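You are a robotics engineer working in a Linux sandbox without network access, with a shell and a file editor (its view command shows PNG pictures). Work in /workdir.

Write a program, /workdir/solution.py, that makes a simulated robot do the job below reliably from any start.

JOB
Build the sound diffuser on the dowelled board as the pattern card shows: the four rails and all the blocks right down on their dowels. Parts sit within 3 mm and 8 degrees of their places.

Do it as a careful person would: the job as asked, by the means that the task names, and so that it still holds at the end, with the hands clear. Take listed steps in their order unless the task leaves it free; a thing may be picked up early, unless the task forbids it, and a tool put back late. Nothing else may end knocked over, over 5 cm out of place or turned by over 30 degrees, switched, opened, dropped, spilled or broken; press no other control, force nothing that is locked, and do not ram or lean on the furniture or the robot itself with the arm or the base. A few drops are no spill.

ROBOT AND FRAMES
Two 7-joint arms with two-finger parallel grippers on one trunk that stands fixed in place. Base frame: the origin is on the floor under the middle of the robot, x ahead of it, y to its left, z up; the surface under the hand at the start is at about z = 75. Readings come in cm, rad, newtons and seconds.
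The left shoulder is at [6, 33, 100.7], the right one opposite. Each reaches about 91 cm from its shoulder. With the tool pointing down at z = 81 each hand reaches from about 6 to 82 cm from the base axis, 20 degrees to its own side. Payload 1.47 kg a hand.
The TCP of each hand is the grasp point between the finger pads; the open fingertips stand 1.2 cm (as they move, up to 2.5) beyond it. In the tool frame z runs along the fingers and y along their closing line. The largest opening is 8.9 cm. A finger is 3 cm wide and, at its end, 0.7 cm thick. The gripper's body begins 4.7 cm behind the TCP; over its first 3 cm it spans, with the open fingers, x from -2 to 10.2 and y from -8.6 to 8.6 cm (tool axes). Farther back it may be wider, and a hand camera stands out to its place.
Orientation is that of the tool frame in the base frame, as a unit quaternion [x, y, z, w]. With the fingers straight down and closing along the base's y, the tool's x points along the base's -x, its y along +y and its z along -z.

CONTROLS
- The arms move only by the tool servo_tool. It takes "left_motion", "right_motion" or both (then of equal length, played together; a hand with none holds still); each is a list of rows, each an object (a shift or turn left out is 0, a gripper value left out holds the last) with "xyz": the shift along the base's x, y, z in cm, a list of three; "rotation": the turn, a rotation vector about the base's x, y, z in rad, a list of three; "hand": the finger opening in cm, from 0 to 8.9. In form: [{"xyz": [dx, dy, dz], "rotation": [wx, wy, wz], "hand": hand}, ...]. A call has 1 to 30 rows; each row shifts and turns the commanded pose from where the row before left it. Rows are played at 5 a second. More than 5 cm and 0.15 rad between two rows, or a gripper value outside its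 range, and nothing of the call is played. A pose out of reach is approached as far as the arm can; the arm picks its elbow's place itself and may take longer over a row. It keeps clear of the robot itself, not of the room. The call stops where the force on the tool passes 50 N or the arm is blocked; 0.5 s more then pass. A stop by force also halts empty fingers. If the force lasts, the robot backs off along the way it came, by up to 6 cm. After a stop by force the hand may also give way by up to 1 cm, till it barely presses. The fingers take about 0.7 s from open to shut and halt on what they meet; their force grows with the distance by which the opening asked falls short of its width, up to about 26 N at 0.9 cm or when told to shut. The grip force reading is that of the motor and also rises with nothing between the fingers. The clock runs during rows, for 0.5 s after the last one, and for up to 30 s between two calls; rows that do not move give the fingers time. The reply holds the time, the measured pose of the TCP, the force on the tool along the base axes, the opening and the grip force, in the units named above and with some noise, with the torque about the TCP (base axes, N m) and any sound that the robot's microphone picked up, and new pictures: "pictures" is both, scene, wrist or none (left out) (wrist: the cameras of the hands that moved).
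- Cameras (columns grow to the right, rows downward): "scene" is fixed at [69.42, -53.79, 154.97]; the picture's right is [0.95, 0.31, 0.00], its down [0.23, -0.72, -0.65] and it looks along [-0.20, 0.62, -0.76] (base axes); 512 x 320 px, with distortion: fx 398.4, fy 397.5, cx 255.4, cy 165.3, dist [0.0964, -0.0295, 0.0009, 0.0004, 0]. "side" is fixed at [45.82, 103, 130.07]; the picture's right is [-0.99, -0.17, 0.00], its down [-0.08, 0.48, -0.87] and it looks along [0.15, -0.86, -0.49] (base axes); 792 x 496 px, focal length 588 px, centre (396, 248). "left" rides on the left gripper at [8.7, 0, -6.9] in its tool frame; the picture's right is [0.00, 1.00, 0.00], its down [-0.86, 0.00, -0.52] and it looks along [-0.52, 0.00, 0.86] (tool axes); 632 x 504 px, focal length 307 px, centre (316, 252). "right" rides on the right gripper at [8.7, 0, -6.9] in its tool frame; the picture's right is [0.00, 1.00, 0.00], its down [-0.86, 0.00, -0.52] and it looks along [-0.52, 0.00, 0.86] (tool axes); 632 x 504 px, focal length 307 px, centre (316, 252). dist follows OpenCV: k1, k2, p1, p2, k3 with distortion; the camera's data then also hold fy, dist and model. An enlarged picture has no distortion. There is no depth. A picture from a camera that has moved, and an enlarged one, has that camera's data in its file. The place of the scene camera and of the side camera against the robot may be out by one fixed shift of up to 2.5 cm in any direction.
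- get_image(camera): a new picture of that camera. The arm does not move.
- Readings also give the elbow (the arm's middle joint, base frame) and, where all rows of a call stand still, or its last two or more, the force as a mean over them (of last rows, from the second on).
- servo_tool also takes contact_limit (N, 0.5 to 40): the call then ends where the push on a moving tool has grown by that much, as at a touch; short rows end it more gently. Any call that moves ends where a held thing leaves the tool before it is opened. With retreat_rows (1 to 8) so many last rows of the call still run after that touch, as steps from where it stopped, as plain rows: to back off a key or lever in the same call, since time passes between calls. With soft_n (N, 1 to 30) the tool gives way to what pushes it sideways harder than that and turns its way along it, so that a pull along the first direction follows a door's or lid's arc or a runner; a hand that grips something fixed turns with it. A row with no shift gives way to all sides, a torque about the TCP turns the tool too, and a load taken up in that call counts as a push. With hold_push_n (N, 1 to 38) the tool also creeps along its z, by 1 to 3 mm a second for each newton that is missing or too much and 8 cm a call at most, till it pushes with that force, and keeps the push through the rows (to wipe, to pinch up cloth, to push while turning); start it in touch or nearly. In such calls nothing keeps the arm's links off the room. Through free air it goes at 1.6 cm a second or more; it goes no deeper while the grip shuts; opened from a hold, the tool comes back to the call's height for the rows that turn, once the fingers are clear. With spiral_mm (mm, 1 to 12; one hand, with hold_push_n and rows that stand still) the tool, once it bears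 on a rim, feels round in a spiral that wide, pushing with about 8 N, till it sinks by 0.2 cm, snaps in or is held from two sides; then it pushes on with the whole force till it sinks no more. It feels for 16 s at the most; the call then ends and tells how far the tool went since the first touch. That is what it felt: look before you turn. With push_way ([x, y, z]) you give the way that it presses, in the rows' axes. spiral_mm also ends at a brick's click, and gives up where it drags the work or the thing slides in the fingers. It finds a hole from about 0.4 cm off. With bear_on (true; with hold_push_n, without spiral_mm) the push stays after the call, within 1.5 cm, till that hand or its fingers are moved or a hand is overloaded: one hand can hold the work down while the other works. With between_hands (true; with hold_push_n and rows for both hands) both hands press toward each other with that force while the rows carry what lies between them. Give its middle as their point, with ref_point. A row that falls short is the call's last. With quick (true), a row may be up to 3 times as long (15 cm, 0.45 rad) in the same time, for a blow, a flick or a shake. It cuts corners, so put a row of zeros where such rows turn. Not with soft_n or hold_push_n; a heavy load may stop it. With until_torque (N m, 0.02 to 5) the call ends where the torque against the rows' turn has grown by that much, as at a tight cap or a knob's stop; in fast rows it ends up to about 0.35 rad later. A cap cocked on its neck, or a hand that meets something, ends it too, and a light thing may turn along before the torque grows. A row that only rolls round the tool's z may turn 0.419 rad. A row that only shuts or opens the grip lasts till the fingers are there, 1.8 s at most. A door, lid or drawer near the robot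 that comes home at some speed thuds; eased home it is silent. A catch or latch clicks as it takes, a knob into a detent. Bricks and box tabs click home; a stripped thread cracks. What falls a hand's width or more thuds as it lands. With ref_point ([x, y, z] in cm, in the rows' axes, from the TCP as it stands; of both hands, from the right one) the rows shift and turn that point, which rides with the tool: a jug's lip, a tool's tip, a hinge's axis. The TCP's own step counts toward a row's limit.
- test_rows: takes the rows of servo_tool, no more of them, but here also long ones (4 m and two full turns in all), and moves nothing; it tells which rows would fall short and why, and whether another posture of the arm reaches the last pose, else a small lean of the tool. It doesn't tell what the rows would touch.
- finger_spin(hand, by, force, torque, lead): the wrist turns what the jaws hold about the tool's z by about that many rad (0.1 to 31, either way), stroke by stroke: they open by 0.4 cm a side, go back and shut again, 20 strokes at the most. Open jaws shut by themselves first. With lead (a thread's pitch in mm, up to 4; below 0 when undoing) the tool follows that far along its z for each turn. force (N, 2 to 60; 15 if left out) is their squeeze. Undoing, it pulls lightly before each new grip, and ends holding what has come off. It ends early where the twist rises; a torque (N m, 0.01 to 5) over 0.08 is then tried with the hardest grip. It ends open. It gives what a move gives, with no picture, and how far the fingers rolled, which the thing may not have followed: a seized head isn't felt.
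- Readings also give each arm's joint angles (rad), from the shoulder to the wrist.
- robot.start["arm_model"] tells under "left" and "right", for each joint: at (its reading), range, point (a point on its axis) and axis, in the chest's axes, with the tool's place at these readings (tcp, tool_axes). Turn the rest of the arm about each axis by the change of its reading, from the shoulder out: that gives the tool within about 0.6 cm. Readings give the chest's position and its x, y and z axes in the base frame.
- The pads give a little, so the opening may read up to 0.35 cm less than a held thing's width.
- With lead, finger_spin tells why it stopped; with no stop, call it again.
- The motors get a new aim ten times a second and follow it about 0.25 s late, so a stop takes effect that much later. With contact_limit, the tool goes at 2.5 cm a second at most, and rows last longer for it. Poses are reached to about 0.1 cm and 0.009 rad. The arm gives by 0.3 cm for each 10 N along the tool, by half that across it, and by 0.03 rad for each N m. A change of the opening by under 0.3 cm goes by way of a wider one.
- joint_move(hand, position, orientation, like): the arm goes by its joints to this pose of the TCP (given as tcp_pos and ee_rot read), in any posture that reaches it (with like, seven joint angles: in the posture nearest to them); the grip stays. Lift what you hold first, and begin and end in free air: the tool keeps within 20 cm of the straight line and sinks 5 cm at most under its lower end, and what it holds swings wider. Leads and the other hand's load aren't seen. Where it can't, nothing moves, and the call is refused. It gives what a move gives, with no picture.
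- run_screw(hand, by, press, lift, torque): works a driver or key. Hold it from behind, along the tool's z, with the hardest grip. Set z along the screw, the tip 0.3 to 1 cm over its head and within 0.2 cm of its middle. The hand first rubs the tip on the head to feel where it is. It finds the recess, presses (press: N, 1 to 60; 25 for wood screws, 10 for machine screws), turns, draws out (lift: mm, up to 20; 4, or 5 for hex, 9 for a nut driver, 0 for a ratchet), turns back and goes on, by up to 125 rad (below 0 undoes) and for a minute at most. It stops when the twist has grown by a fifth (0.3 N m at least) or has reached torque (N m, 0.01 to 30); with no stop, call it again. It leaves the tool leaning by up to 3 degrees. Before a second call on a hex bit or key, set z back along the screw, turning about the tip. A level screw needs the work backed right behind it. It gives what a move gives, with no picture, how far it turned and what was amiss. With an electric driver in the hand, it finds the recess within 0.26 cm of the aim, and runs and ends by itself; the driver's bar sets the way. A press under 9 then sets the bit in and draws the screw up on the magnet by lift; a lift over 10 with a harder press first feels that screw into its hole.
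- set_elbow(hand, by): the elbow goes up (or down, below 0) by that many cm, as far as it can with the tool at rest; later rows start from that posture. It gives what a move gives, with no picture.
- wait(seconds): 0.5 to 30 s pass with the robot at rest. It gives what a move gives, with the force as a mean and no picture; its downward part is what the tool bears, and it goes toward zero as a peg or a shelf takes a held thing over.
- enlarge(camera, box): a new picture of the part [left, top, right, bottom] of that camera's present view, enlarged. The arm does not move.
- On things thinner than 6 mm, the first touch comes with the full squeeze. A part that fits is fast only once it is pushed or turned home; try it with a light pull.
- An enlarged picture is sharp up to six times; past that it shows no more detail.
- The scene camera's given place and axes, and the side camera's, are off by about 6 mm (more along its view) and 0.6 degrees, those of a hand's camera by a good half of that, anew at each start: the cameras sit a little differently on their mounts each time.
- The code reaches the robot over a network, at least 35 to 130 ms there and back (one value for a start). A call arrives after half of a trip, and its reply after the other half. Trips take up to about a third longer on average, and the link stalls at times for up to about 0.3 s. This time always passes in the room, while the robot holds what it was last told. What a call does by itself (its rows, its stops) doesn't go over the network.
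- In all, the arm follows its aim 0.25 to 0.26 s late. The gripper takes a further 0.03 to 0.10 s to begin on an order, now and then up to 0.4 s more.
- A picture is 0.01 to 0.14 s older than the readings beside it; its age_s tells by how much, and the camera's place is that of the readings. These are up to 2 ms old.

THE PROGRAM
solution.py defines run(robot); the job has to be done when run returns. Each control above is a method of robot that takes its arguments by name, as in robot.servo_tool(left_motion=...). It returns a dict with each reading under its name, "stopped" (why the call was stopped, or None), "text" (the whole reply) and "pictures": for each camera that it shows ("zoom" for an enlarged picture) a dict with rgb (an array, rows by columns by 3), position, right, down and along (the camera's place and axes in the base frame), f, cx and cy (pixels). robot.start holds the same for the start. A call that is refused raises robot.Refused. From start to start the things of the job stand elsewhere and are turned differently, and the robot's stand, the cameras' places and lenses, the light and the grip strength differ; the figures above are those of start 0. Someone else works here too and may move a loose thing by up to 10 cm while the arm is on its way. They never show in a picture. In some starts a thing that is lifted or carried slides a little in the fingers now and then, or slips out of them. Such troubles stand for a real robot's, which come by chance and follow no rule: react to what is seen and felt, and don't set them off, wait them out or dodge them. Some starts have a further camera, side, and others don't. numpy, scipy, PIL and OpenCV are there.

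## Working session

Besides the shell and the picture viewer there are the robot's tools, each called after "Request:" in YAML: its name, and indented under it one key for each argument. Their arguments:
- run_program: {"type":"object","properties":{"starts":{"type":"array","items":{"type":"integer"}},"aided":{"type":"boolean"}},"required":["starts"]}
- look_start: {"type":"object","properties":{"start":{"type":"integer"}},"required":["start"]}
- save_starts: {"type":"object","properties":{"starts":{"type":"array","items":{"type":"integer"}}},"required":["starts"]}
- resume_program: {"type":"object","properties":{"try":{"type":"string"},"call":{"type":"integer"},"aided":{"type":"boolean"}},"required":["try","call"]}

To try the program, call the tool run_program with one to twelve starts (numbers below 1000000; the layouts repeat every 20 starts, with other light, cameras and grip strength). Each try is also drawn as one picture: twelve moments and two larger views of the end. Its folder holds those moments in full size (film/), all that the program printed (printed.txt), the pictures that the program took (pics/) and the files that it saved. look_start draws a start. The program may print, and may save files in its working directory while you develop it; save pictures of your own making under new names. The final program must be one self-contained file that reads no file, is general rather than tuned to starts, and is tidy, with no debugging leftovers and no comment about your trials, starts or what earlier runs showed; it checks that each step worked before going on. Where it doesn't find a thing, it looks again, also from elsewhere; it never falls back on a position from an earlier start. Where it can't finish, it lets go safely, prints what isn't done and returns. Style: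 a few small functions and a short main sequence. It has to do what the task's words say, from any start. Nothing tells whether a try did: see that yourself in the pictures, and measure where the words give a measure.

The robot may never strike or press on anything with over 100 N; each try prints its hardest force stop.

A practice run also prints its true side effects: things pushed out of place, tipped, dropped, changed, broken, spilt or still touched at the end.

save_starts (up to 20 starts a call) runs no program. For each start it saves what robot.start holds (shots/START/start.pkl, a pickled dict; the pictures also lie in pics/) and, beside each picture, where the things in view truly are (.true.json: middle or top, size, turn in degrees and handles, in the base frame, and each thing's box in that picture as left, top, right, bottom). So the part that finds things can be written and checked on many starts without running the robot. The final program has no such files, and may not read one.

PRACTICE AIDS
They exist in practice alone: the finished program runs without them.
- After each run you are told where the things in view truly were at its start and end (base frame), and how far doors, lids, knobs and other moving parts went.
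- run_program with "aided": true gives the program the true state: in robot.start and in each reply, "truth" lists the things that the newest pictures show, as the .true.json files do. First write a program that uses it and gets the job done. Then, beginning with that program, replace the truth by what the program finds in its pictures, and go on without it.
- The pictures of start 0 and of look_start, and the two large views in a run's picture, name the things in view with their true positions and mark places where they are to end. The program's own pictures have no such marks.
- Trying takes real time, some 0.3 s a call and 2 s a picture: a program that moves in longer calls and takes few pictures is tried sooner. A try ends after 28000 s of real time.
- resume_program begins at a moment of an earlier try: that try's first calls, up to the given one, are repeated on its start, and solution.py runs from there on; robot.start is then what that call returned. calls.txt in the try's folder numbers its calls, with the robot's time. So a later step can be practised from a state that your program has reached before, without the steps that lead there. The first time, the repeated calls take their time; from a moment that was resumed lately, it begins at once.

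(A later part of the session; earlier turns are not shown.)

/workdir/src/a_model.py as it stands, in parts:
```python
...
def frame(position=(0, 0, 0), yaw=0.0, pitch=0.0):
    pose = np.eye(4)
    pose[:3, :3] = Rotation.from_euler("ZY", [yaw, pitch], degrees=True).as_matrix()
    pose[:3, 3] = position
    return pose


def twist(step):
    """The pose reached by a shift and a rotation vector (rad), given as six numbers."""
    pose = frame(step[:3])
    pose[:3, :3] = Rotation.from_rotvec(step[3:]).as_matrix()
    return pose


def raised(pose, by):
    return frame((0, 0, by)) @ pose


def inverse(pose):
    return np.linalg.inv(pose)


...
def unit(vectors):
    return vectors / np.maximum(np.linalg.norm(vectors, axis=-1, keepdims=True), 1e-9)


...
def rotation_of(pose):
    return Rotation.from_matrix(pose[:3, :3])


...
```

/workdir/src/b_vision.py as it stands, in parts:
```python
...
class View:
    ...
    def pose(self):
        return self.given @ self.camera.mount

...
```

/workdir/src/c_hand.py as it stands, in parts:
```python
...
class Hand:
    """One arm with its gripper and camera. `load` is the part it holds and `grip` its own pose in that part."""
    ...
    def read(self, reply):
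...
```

```bash
cd /workdir; cat runs/007_start0/log.txt
```

```text
still cmd [0. 0. 0. 0. 0. 0.] err [ 0.   -0.01  0.   -0.    0.   -0.11] [0.492, 0.162, -0.208, 1.899, 0.037, 1.086, 0.271]
still cmd [0. 0. 0. 0. 0. 0.] err [ 0.   -0.01  0.   -0.    0.   -0.11] [0.492, 0.162, -0.208, 1.899, 0.037, 1.086, 0.271]
still cmd [0. 0. 0. 0. 0. 0.] err [ 0.   -0.01  0.   -0.    0.   -0.11] [0.492, 0.162, -0.208, 1.899, 0.037, 1.086, 0.271]
still cmd [0. 0. 0. 0. 0. 0.] err [ 0.   -0.01  0.   -0.    0.   -0.11] [0.492, 0.162, -0.208, 1.899, 0.037, 1.086, 0.271]
x cmd [0.02 0.   0.   0.   0.   0.  ] err [-0.02 -0.01  0.   -0.    0.   -0.11] [0.492, 0.162, -0.208, 1.899, 0.037, 1.086, 0.271]
x cmd [0.04 0.   0.   0.   0.   0.  ] err [-0.04 -0.01  0.   -0.    0.   -0.11] [0.492, 0.162, -0.208, 1.899, 0.037, 1.086, 0.271]
x cmd [0.06 0.   0.   0.   0.   0.  ] err [-0.06 -0.01  0.   -0.    0.   -0.11] [0.492, 0.162, -0.208, 1.899, 0.037, 1.086, 0.271]
x cmd [0.08 0.   0.   0.   0.   0.  ] err [-0.08 -0.01  0.   -0.    0.   -0.11] [0.492, 0.162, -0.208, 1.899, 0.037, 1.086, 0.271]
x cmd [0.1 0.  0.  0.  0.  0. ] err [-0.1  -0.01  0.   -0.    0.   -0.11] [0.492, 0.162, -0.208, 1.899, 0.037, 1.086, 0.271]
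x cmd [0.12 0.   0.   0.   0.   0.  ] err [-0.12 -0.01  0.   -0.    0.   -0.11] [0.492, 0.162, -0.208, 1.899, 0.037, 1.086, 0.271]
x cmd [0.14 0.   0.   0.   0.   0.  ] err [-0.02  0.03  0.01 -0.    0.   -0.11] [0.49, 0.166, -0.208, 1.895, 0.037, 1.087, 0.269]
x cmd [0.16 0.   0.   0.   0.   0.  ] err [-0.05  0.03  0.01 -0.    0.   -0.11] [0.492, 0.166, -0.208, 1.895, 0.037, 1.087, 0.269]
x cmd [0.18 0.   0.   0.   0.   0.  ] err [-0.07  0.03  0.01 -0.    0.   -0.11] [0.492, 0.166, -0.208, 1.895, 0.037, 1.087, 0.269]
x cmd [0.2 0.  0.  0.  0.  0. ] err [-0.09  0.02  0.01 -0.    0.   -0.11] [0.492, 0.166, -0.208, 1.895, 0.037, 1.087, 0.269]
x cmd [0.22 0.   0.   0.   0.   0.  ] err [-0.11  0.02  0.01 -0.    0.   -0.11] [0.492, 0.166, -0.208, 1.895, 0.037, 1.087, 0.269]
x cmd [0.24 0.   0.   0.   0.   0.  ] err [-0.13  0.03  0.01 -0.    0.   -0.11] [0.492, 0.166, -0.208, 1.895, 0.037, 1.087, 0.269]
x cmd [0.26 0.   0.   0.   0.   0.  ] err [-0.09  0.05  0.01 -0.    0.   -0.11] [0.49, 0.168, -0.208, 1.892, 0.038, 1.087, 0.269]
x cmd [0.28 0.   0.   0.   0.   0.  ] err [-0.11  0.05  0.01 -0.    0.   -0.11] [0.49, 0.168, -0.208, 1.892, 0.038, 1.087, 0.269]
x cmd [0.26 0.   0.   0.   0.   0.  ] err [-0.09  0.05  0.01 -0.    0.   -0.11] [0.49, 0.168, -0.208, 1.892, 0.038, 1.087, 0.269]
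x cmd [0.24 0.   0.   0.   0.   0.  ] err [-0.07  0.05  0.01 -0.    0.   -0.11] [0.49, 0.168, -0.208, 1.892, 0.038, 1.087, 0.269]
x cmd [0.22 0.   0.   0.   0.   0.  ] err [-0.05  0.05  0.01 -0.    0.   -0.11] [0.49, 0.168, -0.208, 1.892, 0.038, 1.087, 0.269]
x cmd [0.2 0.  0.  0.  0.  0. ] err [-0.13  0.01  0.   -0.    0.   -0.11] [0.49, 0.166, -0.208, 1.895, 0.037, 1.087, 0.269]
x cmd [0.18 0.   0.   0.   0.   0.  ] err [-0.1   0.01  0.   -0.    0.   -0.11] [0.49, 0.166, -0.208, 1.895, 0.037, 1.087, 0.269]
x cmd [0.16 0.   0.   0.   0.   0.  ] err [-0.08  0.01  0.   -0.    0.   -0.11] [0.49, 0.166, -0.208, 1.895, 0.037, 1.087, 0.269]
x cmd [0.14 0.   0.   0.   0.   0.  ] err [-0.13  0.01  0.   -0.    0.   -0.11] [0.492, 0.162, -0.206, 1.899, 0.037, 1.086, 0.271]
x cmd [0.12 0.   0.   0.   0.   0.  ] err [-0.11  0.01  0.   -0.    0.   -0.11] [0.492, 0.162, -0.206, 1.899, 0.037, 1.086, 0.271]
x cmd [0.1 0.  0.  0.  0.  0. ] err [-0.09  0.01  0.   -0.    0.   -0.11] [0.492, 0.162, -0.206, 1.899, 0.037, 1.086, 0.271]
x cmd [0.08 0.   0.   0.   0.   0.  ] err [-0.07  0.01  0.   -0.    0.   -0.11] [0.492, 0.162, -0.206, 1.899, 0.037, 1.086, 0.271]
x cmd [0.06 0.   0.   0.   0.   0.  ] err [-0.05  0.01  0.   -0.    0.   -0.11] [0.492, 0.162, -0.206, 1.899, 0.037, 1.086, 0.271]
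x cmd [0.04 0.   0.   0.   0.   0.  ] err [-0.03  0.01  0.   -0.    0.   -0.11] [0.492, 0.162, -0.206, 1.899, 0.037, 1.086, 0.271]
x cmd [0.02 0.   0.   0.   0.   0.  ] err [-0.09  0.03  0.01 -0.    0.   -0.11] [0.492, 0.161, -0.206, 1.902, 0.037, 1.084, 0.271]
x cmd [-0.  0.  0.  0.  0.  0.] err [-0.07  0.04  0.01 -0.    0.   -0.11] [0.492, 0.161, -0.206, 1.902, 0.037, 1.084, 0.271]
ry cmd [-0.    0.    0.    0.    0.07  0.  ] err [-0.07  0.04  0.01 -0.   -0.07 -0.11] [0.492, 0.161, -0.206, 1.902, 0.037, 1.084, 0.271]
ry cmd [-0.    0.    0.    0.    0.14  0.  ] err [-0.07  0.04  0.01 -0.   -0.14 -0.11] [0.492, 0.161, -0.206, 1.902, 0.037, 1.084, 0.271]
ry cmd [-0.    0.    0.    0.    0.21  0.  ] err [-0.07  0.04  0.01 -0.   -0.21 -0.11] [0.492, 0.161, -0.206, 1.902, 0.037, 1.084, 0.271]
ry cmd [-0.    0.    0.    0.    0.28  0.  ] err [-0.07  0.03  0.01 -0.   -0.28 -0.11] [0.492, 0.161, -0.206, 1.902, 0.037, 1.084, 0.271]
ry cmd [-0.    0.    0.    0.    0.35  0.  ] err [-0.07  0.04  0.01 -0.   -0.35 -0.11] [0.492, 0.161, -0.206, 1.902, 0.037, 1.084, 0.271]
ry cmd [-0.    0.    0.    0.    0.42  0.  ] err [-0.05  0.04  0.02 -0.23  0.04 -0.11] [0.489, 0.166, -0.206, 1.894, 0.042, 1.094, 0.265]
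ry cmd [-0.    0.    0.    0.    0.49  0.  ] err [-0.06  0.04  0.01 -0.23 -0.03 -0.11] [0.489, 0.166, -0.206, 1.894, 0.042, 1.094, 0.265]
ry cmd [-0.    0.    0.    0.    0.56  0.  ] err [-0.06  0.04  0.01 -0.23 -0.1  -0.11] [0.489, 0.166, -0.206, 1.894, 0.042, 1.094, 0.265]
ry cmd [-0.    0.    0.    0.    0.63  0.  ] err [-0.06  0.04  0.01 -0.23 -0.17 -0.11] [0.489, 0.166, -0.206, 1.894, 0.042, 1.094, 0.265]
ry cmd [-0.   0.   0.   0.   0.7  0. ] err [-0.06  0.04  0.01 -0.23 -0.24 -0.11] [0.489, 0.166, -0.206, 1.894, 0.042, 1.094, 0.265]
ry cmd [-0.    0.    0.    0.    0.77  0.  ] err [-0.06  0.04  0.01 -0.23 -0.31 -0.11] [0.489, 0.166, -0.206, 1.894, 0.042, 1.094, 0.265]
ry cmd [-0.    0.    0.    0.    0.84  0.  ] err [-0.06  0.04  0.01 -0.23 -0.38 -0.11] [0.489, 0.166, -0.206, 1.894, 0.042, 1.094, 0.265]
ry cmd [-0.    0.    0.    0.    0.91  0.  ] err [-0.06  0.04  0.01 -0.23 -0.45 -0.11] [0.489, 0.166, -0.206, 1.894, 0.042, 1.094, 0.265]
ry cmd [-0.    0.    0.    0.    0.98  0.  ] err [-0.05  0.04  0.02 -0.34 -0.06 -0.11] [0.487, 0.171, -0.206, 1.885, 0.049, 1.107, 0.26]
ry cmd [-0.    0.    0.    0.    0.91  0.  ] err [-0.05  0.04  0.01 -0.34  0.01 -0.11] [0.487, 0.171, -0.206, 1.885, 0.049, 1.105, 0.26]
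ry cmd [-0.    0.    0.    0.    0.84  0.  ] err [-0.05  0.04  0.01 -0.34  0.08 -0.11] [0.487, 0.171, -0.206, 1.885, 0.049, 1.105, 0.26]
ry cmd [-0.    0.    0.    0.    0.77  0.  ] err [-0.06  0.04  0.01 -0.23 -0.31 -0.11] [0.489, 0.166, -0.206, 1.895, 0.042, 1.094, 0.265]
ry cmd [-0.   0.   0.   0.   0.7  0. ] err [-0.06  0.04  0.01 -0.23 -0.24 -0.11] [0.489, 0.166, -0.206, 1.894, 0.042, 1.094, 0.265]
ry cmd [-0.    0.    0.    0.    0.63  0.  ] err [-0.06  0.04  0.01 -0.23 -0.17 -0.11] [0.489, 0.166, -0.206, 1.894, 0.042, 1.094, 0.265]
ry cmd [-0.    0.    0.    0.    0.56  0.  ] err [-0.06  0.04  0.01 -0.23 -0.1  -0.11] [0.489, 0.166, -0.206, 1.894, 0.042, 1.094, 0.265]
ry cmd [-0.    0.    0.    0.    0.49  0.  ] err [-0.06  0.04  0.01 -0.23 -0.03 -0.11] [0.489, 0.166, -0.206, 1.894, 0.042, 1.094, 0.265]
ry cmd [-0.    0.    0.    0.    0.42  0.  ] err [-0.06  0.04  0.01 -0.23  0.04 -0.11] [0.489, 0.166, -0.206, 1.894, 0.042, 1.094, 0.265]
ry cmd [-0.    0.    0.    0.    0.35  0.  ] err [-0.06  0.04  0.01 -0.23  0.11 -0.11] [0.489, 0.166, -0.206, 1.894, 0.042, 1.094, 0.265]
ry cmd [-0.    0.    0.    0.    0.28  0.  ] err [-0.06  0.04  0.01 -0.23  0.18 -0.11] [0.489, 0.166, -0.206, 1.894, 0.042, 1.094, 0.265]
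ry cmd [-0.    0.    0.    0.    0.21  0.  ] err [-0.07  0.04  0.02 -0.   -0.21 -0.11] [0.492, 0.159, -0.206, 1.904, 0.037, 1.084, 0.271]
ry cmd [-0.    0.    0.    0.    0.14  0.  ] err [-0.07  0.04  0.01 -0.   -0.14 -0.11] [0.492, 0.161, -0.206, 1.904, 0.037, 1.084, 0.271]
ry cmd [-0.    0.    0.    0.    0.07  0.  ] err [-0.07  0.04  0.01 -0.   -0.07 -0.11] [0.492, 0.161, -0.206, 1.904, 0.037, 1.084, 0.271]
ry cmd [-0.  0.  0.  0.  0.  0.] err [-0.07  0.04  0.01 -0.    0.   -0.11] [0.492, 0.161, -0.206, 1.904, 0.037, 1.084, 0.271]
down cmd [-0.  0. -1.  0.  0.  0.] err [-0.07  0.01 -0.02 -0.    0.   -0.11] [0.49, 0.169, -0.204, 1.92, 0.038, 1.058, 0.271]
down cmd [-0.  0. -2.  0.  0.  0.] err [-0.07  0.01 -0.03 -0.    0.   -0.11] [0.489, 0.18, -0.202, 1.936, 0.042, 1.031, 0.269]
down cmd [-0.  0. -3.  0.  0.  0.] err [-0.12  0.01  0.02 -0.    0.   -0.11] [0.489, 0.19, -0.201, 1.953, 0.044, 1.005, 0.267]
down cmd [-0.  0. -4.  0.  0.  0.] err [-0.12 -0.02 -0.01 -0.    0.   -0.11] [0.487, 0.202, -0.199, 1.969, 0.047, 0.977, 0.265]
down cmd [-0.  0. -5.  0.  0.  0.] err [-0.09  0.    0.01 -0.    0.   -0.11] [0.485, 0.215, -0.197, 1.981, 0.051, 0.953, 0.262]
down cmd [-0.  0. -6.  0.  0.  0.] err [-0.06 -0.02  0.01 -0.    0.   -0.11] [0.483, 0.23, -0.195, 1.991, 0.054, 0.927, 0.26]
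down cmd [-0.  0. -7.  0.  0.  0.] err [-0.16  0.03  0.03 -0.    0.   -0.11] [0.482, 0.241, -0.194, 2.009, 0.058, 0.899, 0.257]
down cmd [-0.  0. -8.  0.  0.  0.] err [-0.12  0.02  0.04 -0.    0.   -0.11] [0.478, 0.258, -0.192, 2.018, 0.063, 0.874, 0.253]
down cmd [-0.  0. -9.  0.  0.  0.] err [-0.09  0.01  0.02 -0.    0.   -0.11] [0.476, 0.274, -0.188, 2.026, 0.066, 0.848, 0.251]
down cmd [ -0.   0. -10.   0.   0.   0.] err [-0.09  0.01 -0.02 -0.    0.   -0.11] [0.529, 0.295, -0.243, 2.037, 0.094, 0.824, 0.23]
up cmd [-0.  0. -8.  0.  0.  0.] err [-0.05  0.01  0.02 -0.    0.   -0.11] [0.529, 0.262, -0.246, 2.016, 0.082, 0.874, 0.239]
up cmd [-0.  0. -6.  0.  0.  0.] err [-0.13  0.07  0.04 -0.    0.   -0.11] [0.531, 0.23, -0.248, 1.995, 0.068, 0.927, 0.248]
up cmd [-0.  0. -4.  0.  0.  0.] err [-0.04  0.01  0.05 -0.    0.   -0.11] [0.531, 0.204, -0.248, 1.965, 0.059, 0.979, 0.255]
up cmd [-0.  0. -2.  0.  0.  0.] err [-0.1   0.02  0.07 -0.    0.   -0.11] [0.531, 0.18, -0.248, 1.939, 0.051, 1.031, 0.262]
up cmd [-0.  0.  0.  0.  0.  0.] err [-0.09  0.04  0.06 -0.    0.   -0.11] [0.529, 0.161, -0.246, 1.902, 0.044, 1.086, 0.265]
still cmd [-0.  0.  0.  0.  0.  0.] err [-0.09  0.04  0.05 -0.    0.   -0.11] [0.529, 0.161, -0.246, 1.902, 0.044, 1.086, 0.265]
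still cmd [-0.  0.  0.  0.  0.  0.] err [-0.09  0.04  0.05 -0.    0.   -0.11] [0.529, 0.161, -0.246, 1.902, 0.044, 1.086, 0.265]
still cmd [-0.  0.  0.  0.  0.  0.] err [-0.09  0.04  0.05 -0.    0.   -0.11] [0.529, 0.161, -0.246, 1.902, 0.044, 1.086, 0.265]
still cmd [-0.  0.  0.  0.  0.  0.] err [-0.09  0.04  0.05 -0.    0.   -0.11] [0.529, 0.161, -0.246, 1.902, 0.044, 1.086, 0.265]
```

View /workdir/pics/a.png

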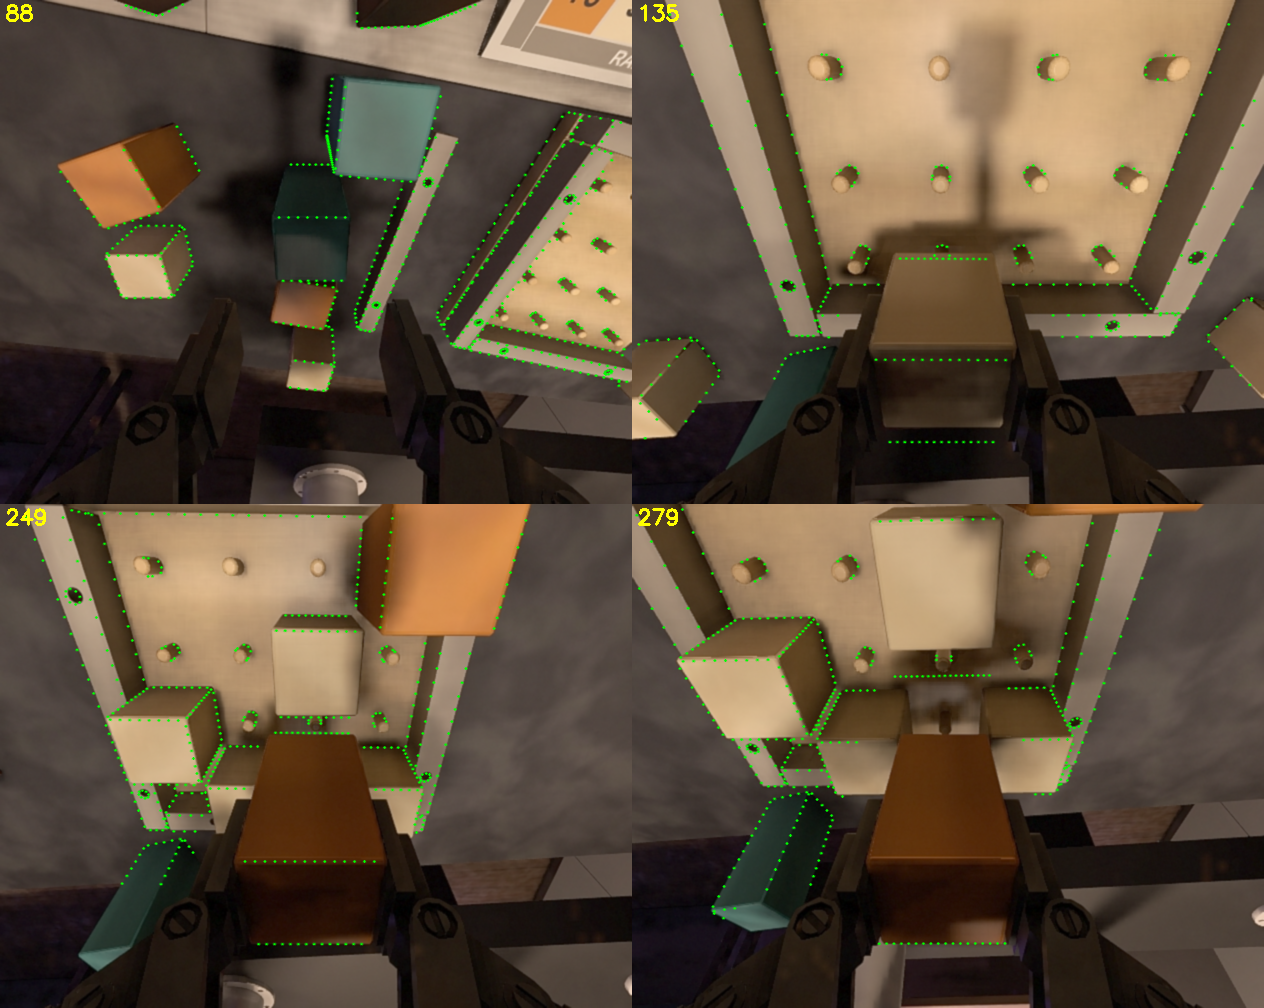

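```bash
cd /workdir; cat src/a_model.py src/b_vision.py src/c_hand.py > solution.py; cat >> solution.py <<'E'

def run(robot):
    h=Hand(robot,'left'); f=open('log.txt','w')
    np.set_printoptions(suppress=True,linewidth=250,precision=3)
    A=[h.pose.copy()]
    def to(T,n=1,still=2,tag=None,**k):
        d=T[:3,3]-A[0][:3,3]; w=rotation_of(T@inverse(A[0])).as_rotvec()
        r=robot.servo_tool(left_motion=[{'xyz':(d/n).tolist(),'rotation':(w/n).tolist()}]*n+[{'xyz':[0,0,0]}]*still,**k); h.read(r); A[0]=T
        if tag: print(tag,'err',(h.pose[:3,3]-T[:3,3]).round(2),np.degrees(rotation_of(h.pose@inverse(T)).as_rotvec()).round(2),r['left_joint angles'],file=f,flush=True)
    to(frame((50,18,102),85),14,tag='a')
    to(frame((55,18,95),170),14,tag='a')
    rng=np.random.default_rng(1)
    for i in range(5):
        T=frame((55,18,95)+rng.uniform(-4,4,3),170+rng.uniform(-5,5),rng.uniform(-1,1))
        to(T,4,tag=f'{i} plain')
        for j in range(3):
            to(T@twist(np.r_[0,0,0,unit(rng.normal(size=3))*.05])); to(T,tag=f'{i}  kick')
        to(raised(T,3)@frame(yaw=4),2); to(T,1,tag=f'{i}  kick+z')
        to(raised(T,-3),12,tag=f'{i}  down')
E
cat runs/005_start0/lines.txt | cut -c1-110
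```

```text
right [ 28. -50. 108.] -90 0 err [-0.09  0.06 -0.09] [-0.001  0.001 -0.001] None [0.518, -1.016, -0.644, 2.264
left [ 43.2  16.6 106. ] 0 0 err [-0.03  0.    0.05] [0. 0. 0.] None [0.681, -0.255, -0.232, 2.032, -0.059, 1.
left [ 56.8  18.  106. ] 10 0 err [-0.06 -0.09  0.1 ] [ 0.004 -0.002 -0.004] None [0.576, 0.183, -0.323, 1.559
left [ 55.8  18.  102. ] 90 0 err [-0.04 -0.06  0.05] [0.003 0.003 0.   ] None [0.639, 0.155, -0.375, 1.709, 0
left [51.8 18.  98. ] 180 20 err [ 0.01 -0.02  0.03] [0.002 0.001 0.   ] None [0.665, -0.185, -0.298, 2.302, -
left [ 55.8  18.  102. ] 270 0 err [-0.01  0.03  0.03] [-0.    -0.003 -0.003] None [0.562, 0.145, -0.293, 1.71
left [ 49.8  60.  108. ] 270 0 err [-0.09  0.04  0.06] [ 0.003 -0.     0.   ] None [0.052, 0.154, -0.668, 1.56
left [ 61.8  42.  108. ] 270 0 err [-0.12 -0.02 -0.01] [ 0.003 -0.     0.   ] None [0.278, 0.363, -0.578, 1.30
left [ 61.8  50.  108. ] 90 0 err [-0.02  0.09  0.06] [-0.    -0.003  0.   ] None [-0.185, 0.405, -0.159, 1.18
left [ 49.8  36.  108. ] 90 0 err [-0.1   0.06  0.04] [-0.    -0.003  0.   ] None [-0.016, -0.141, -0.049, 1.8
left [ 28.  50. 108.] 90 0 err [-0.08  0.02  0.08] [-0.    -0.003  0.003] None [-0.138, -0.745, -0.339, 2.299,
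right [ 49.8 -24.  108. ] -270 0 err [ 0.07  0.05 -0.01] [ 0.    -0.003 -0.   ] None [0.14, -0.108, 0.059, 1.8
right [ 61.7  -6.1 108. ] -270 0 err [ 0.01 -0.01  0.13] [ 0. -0. -0.] None [0.363, 0.602, 0.164, 0.88, -0.093
right [ 61.8 -14.  108. ] -90 0 err [-0.13 -0.05 -0.04] [-0.003 -0.     0.003] None [-0.054, 0.48, 0.579, 1.14
right [ 49.8   0.  108. ] -90 0 err [-0.14 -0.09  0.01] [-0.001 -0.001 -0.   ] None [0.106, 0.304, 0.672, 1.4,
```

Request:
run_program:
  starts: [0]
  aided: true

```text
start 0: the program ran to its end; ended at 82 s after 52 calls; force stops 0; side effects: none; picture: runs/008_start0/film.png
truly, at the start (base frame, cm): dowelled board middle [55.8, 18.0, 76.7], turned -96.0 degrees; edge rail middle [55.0, 36.6, 76.3], turned -3.0 degrees; edge rail middle [56.8, 32.8, 76.3], turned 0.0 degrees; edge rail middle [55.7, 4.0, 76.3], turned -1.0 degrees; edge rail middle [60.1, -2.0, 76.3], turned -7.0 degrees; short diffuser block middle [50.7, 56.8, 77.5], turned -81.0 degrees; short diffuser block middle [41.0, 41.9, 77.5], turned -90.0 degrees; short diffuser block middle [40.3, -0.3, 77.5], turned -112.0 degrees; short diffuser block middle [45.9, -17.2, 77.5], turned -83.0 degrees; middle diffuser block middle [58.9, 56.3, 78.8], turned -64.0 degrees; middle diffuser block middle [52.0, 44.2, 78.8], turned -93.0 degrees; middle diffuser block middle [49.8, -8.0, 78.8], turned -81.0 degrees; middle diffuser block middle [53.7, -19.8, 78.8], turned -124.0 degrees; long diffuser block middle [64.7, 42.2, 80.0], turned -85.0 degrees; long diffuser block middle [58.1, 44.5, 80.0], turned -81.0 degrees; long diffuser block middle [57.9, -9.1, 80.0], turned -89.0 degrees
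truly, at the end (base frame, cm): dowelled board middle [55.8, 18.0, 76.7], turned -96.0 degrees; edge rail middle [55.0, 36.6, 76.3], turned -3.0 degrees; edge rail middle [56.8, 32.8, 76.3], turned 0.0 degrees; edge rail middle [55.7, 4.0, 76.3], turned -1.0 degrees; edge rail middle [60.1, -2.0, 76.3], turned -7.0 degrees; short diffuser block middle [50.7, 56.8, 77.5], turned -81.0 degrees; short diffuser block middle [41.0, 41.9, 77.5], turned -90.0 degrees; short diffuser block middle [40.3, -0.3, 77.5], turned -112.0 degrees; short diffuser block middle [45.9, -17.2, 77.5], turned -83.0 degrees; middle diffuser block middle [58.9, 56.3, 78.8], turned -64.0 degrees; middle diffuser block middle [52.0, 44.2, 78.8], turned -93.0 degrees; middle diffuser block middle [49.8, -8.0, 78.8], turned -81.0 degrees; middle diffuser block middle [53.7, -19.8, 78.8], turned -124.0 degrees; long diffuser block middle [64.7, 42.2, 80.0], turned -85.0 degrees; long diffuser block middle [58.1, 44.5, 80.0], turned -81.0 degrees; long diffuser block middle [57.9, -9.1, 80.0], turned -89.0 degrees
```

```bash
cd /workdir; cat runs/008_start0/log.txt
```

```text
a err [-0.11  0.02  0.04] [-0.24  0.09 -0.19] [0.532, -0.049, -0.201, 1.941, -0.007, 1.25, -1.326]
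a err [-0.08  0.06  0.09] [ 0.23 -0.02 -0.33] [0.511, 0.155, -0.227, 1.904, 0.035, 1.086, 0.093]
0 plain err [-0.1   0.03  0.16] [ 0.09 -0.15 -0.22] [0.471, 0.161, -0.257, 1.981, 0.047, 1.011, 0.096]
0  kick err [-0.1  -0.02  0.14] [-0.13  0.09  0.24] [0.469, 0.166, -0.255, 1.974, 0.052, 1.018, 0.098]
0  kick err [-0.06  0.03  0.11] [ 0.08 -0.27  0.13] [0.469, 0.161, -0.253, 1.983, 0.045, 1.005, 0.101]
0  kick err [-0.07  0.03  0.05] [-0.02 -0.03  0.01] [0.468, 0.164, -0.253, 1.979, 0.049, 1.011, 0.094]
0  kick+z err [-0.09  0.05  0.02] [-0.14 -0.25  0.13] [0.463, 0.161, -0.246, 1.984, 0.049, 1.004, 0.098]
0  down err [-0.06  0.01  0.05] [-0.14 -0.14  0.13] [0.457, 0.201, -0.241, 2.025, 0.061, 0.927, 0.089]
1 plain err [-0.08  0.06  0.13] [ 0.04 -0.14 -0.05] [0.503, 0.147, -0.197, 1.998, 0.033, 1.009, 0.096]
1  kick err [-0.08  0.05  0.15] [-0.18 -0.11 -0.28] [0.499, 0.145, -0.195, 1.998, 0.038, 1.009, 0.087]
1  kick err [-0.08  0.11  0.14] [-0.09 -0.35 -0.17] [0.499, 0.141, -0.195, 2.004, 0.033, 1.002, 0.094]
1  kick err [-0.07  0.09  0.15] [ 0.17 -0.03 -0.05] [0.497, 0.147, -0.194, 1.997, 0.031, 1.011, 0.098]
1  kick+z err [-0.09  0.09  0.06] [ 0.04 -0.25  0.3 ] [0.492, 0.145, -0.188, 2.002, 0.031, 1.004, 0.103]
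1  down err [-0.11  0.02  0.08] [ 0.03 -0.25  0.19] [0.489, 0.183, -0.183, 2.046, 0.04, 0.923, 0.098]
2 plain err [-0.17 -0.01  0.  ] [ 0.02 -0.1  -0.17] [0.447, 0.03, -0.209, 2.056, 0.007, 1.051, -0.01]
2  kick err [-0.13 -0.03  0.09] [ 0.02 -0.1  -0.17] [0.445, 0.03, -0.208, 2.053, 0.007, 1.054, -0.01]
2  kick err [-0.16 -0.05  0.04] [-0.1  -0.09 -0.05] [0.443, 0.03, -0.206, 2.054, 0.009, 1.051, -0.01]
2  kick err [-0.12  0.02  0.03] [-0.22 -0.19  0.06] [0.442, 0.028, -0.206, 2.058, 0.01, 1.049, -0.01]
2  kick+z err [-0.14  0.1   0.06] [-0.07  0.14  0.17] [0.435, 0.031, -0.201, 2.051, 0.01, 1.058, -0.01]
2  down err [-0.08  0.04  0.02] [-0.07  0.14  0.17] [0.431, 0.068, -0.199, 2.1, 0.019, 0.974, -0.016]
3 plain err [-0.21  0.07  0.04] [-0.24 -0.19 -0.19] [0.567, 0.171, -0.258, 1.808, 0.049, 1.162, 0.117]
3  kick err [-0.09 -0.01  0.06] [0.12 0.01 0.04] [0.565, 0.18, -0.257, 1.796, 0.047, 1.171, 0.122]
3  kick err [-0.12  0.05  0.08] [ 0.12  0.01 -0.08] [0.564, 0.18, -0.255, 1.796, 0.047, 1.173, 0.119]
3  kick err [-0.12  0.01  0.09] [0.02 0.25 0.04] [0.562, 0.182, -0.253, 1.792, 0.049, 1.176, 0.119]
3  kick+z err [-0.07  0.08  0.01] [0.   0.02 0.15] [0.555, 0.182, -0.248, 1.794, 0.049, 1.171, 0.122]
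3  down err [-0.1   0.07  0.03] [0.   0.02 0.15] [0.552, 0.202, -0.243, 1.855, 0.054, 1.091, 0.119]
4 plain err [-0.21 -0.02  0.04] [-0.27  0.03 -0.04] [0.478, 0.206, -0.276, 1.756, 0.065, 1.196, 0.005]
4  kick err [-0.16 -0.02  0.05] [-0.27  0.03 -0.16] [0.476, 0.208, -0.274, 1.752, 0.065, 1.196, 0.002]
4  kick err [-0.11 -0.01  0.11] [-0.15  0.02 -0.05] [0.476, 0.209, -0.272, 1.747, 0.063, 1.203, 0.005]
4  kick err [-0.11  0.04  0.08] [-0.27  0.03 -0.16] [0.473, 0.208, -0.271, 1.751, 0.065, 1.199, 0.0]
4  kick+z err [-0.13  0.08 -0.01] [-0.06 -0.22 -0.05] [0.469, 0.204, -0.265, 1.756, 0.058, 1.192, 0.007]
4  down err [-0.17 -0.01  0.06] [-0.06 -0.22 -0.05] [0.466, 0.225, -0.258, 1.817, 0.065, 1.114, 0.005]
```

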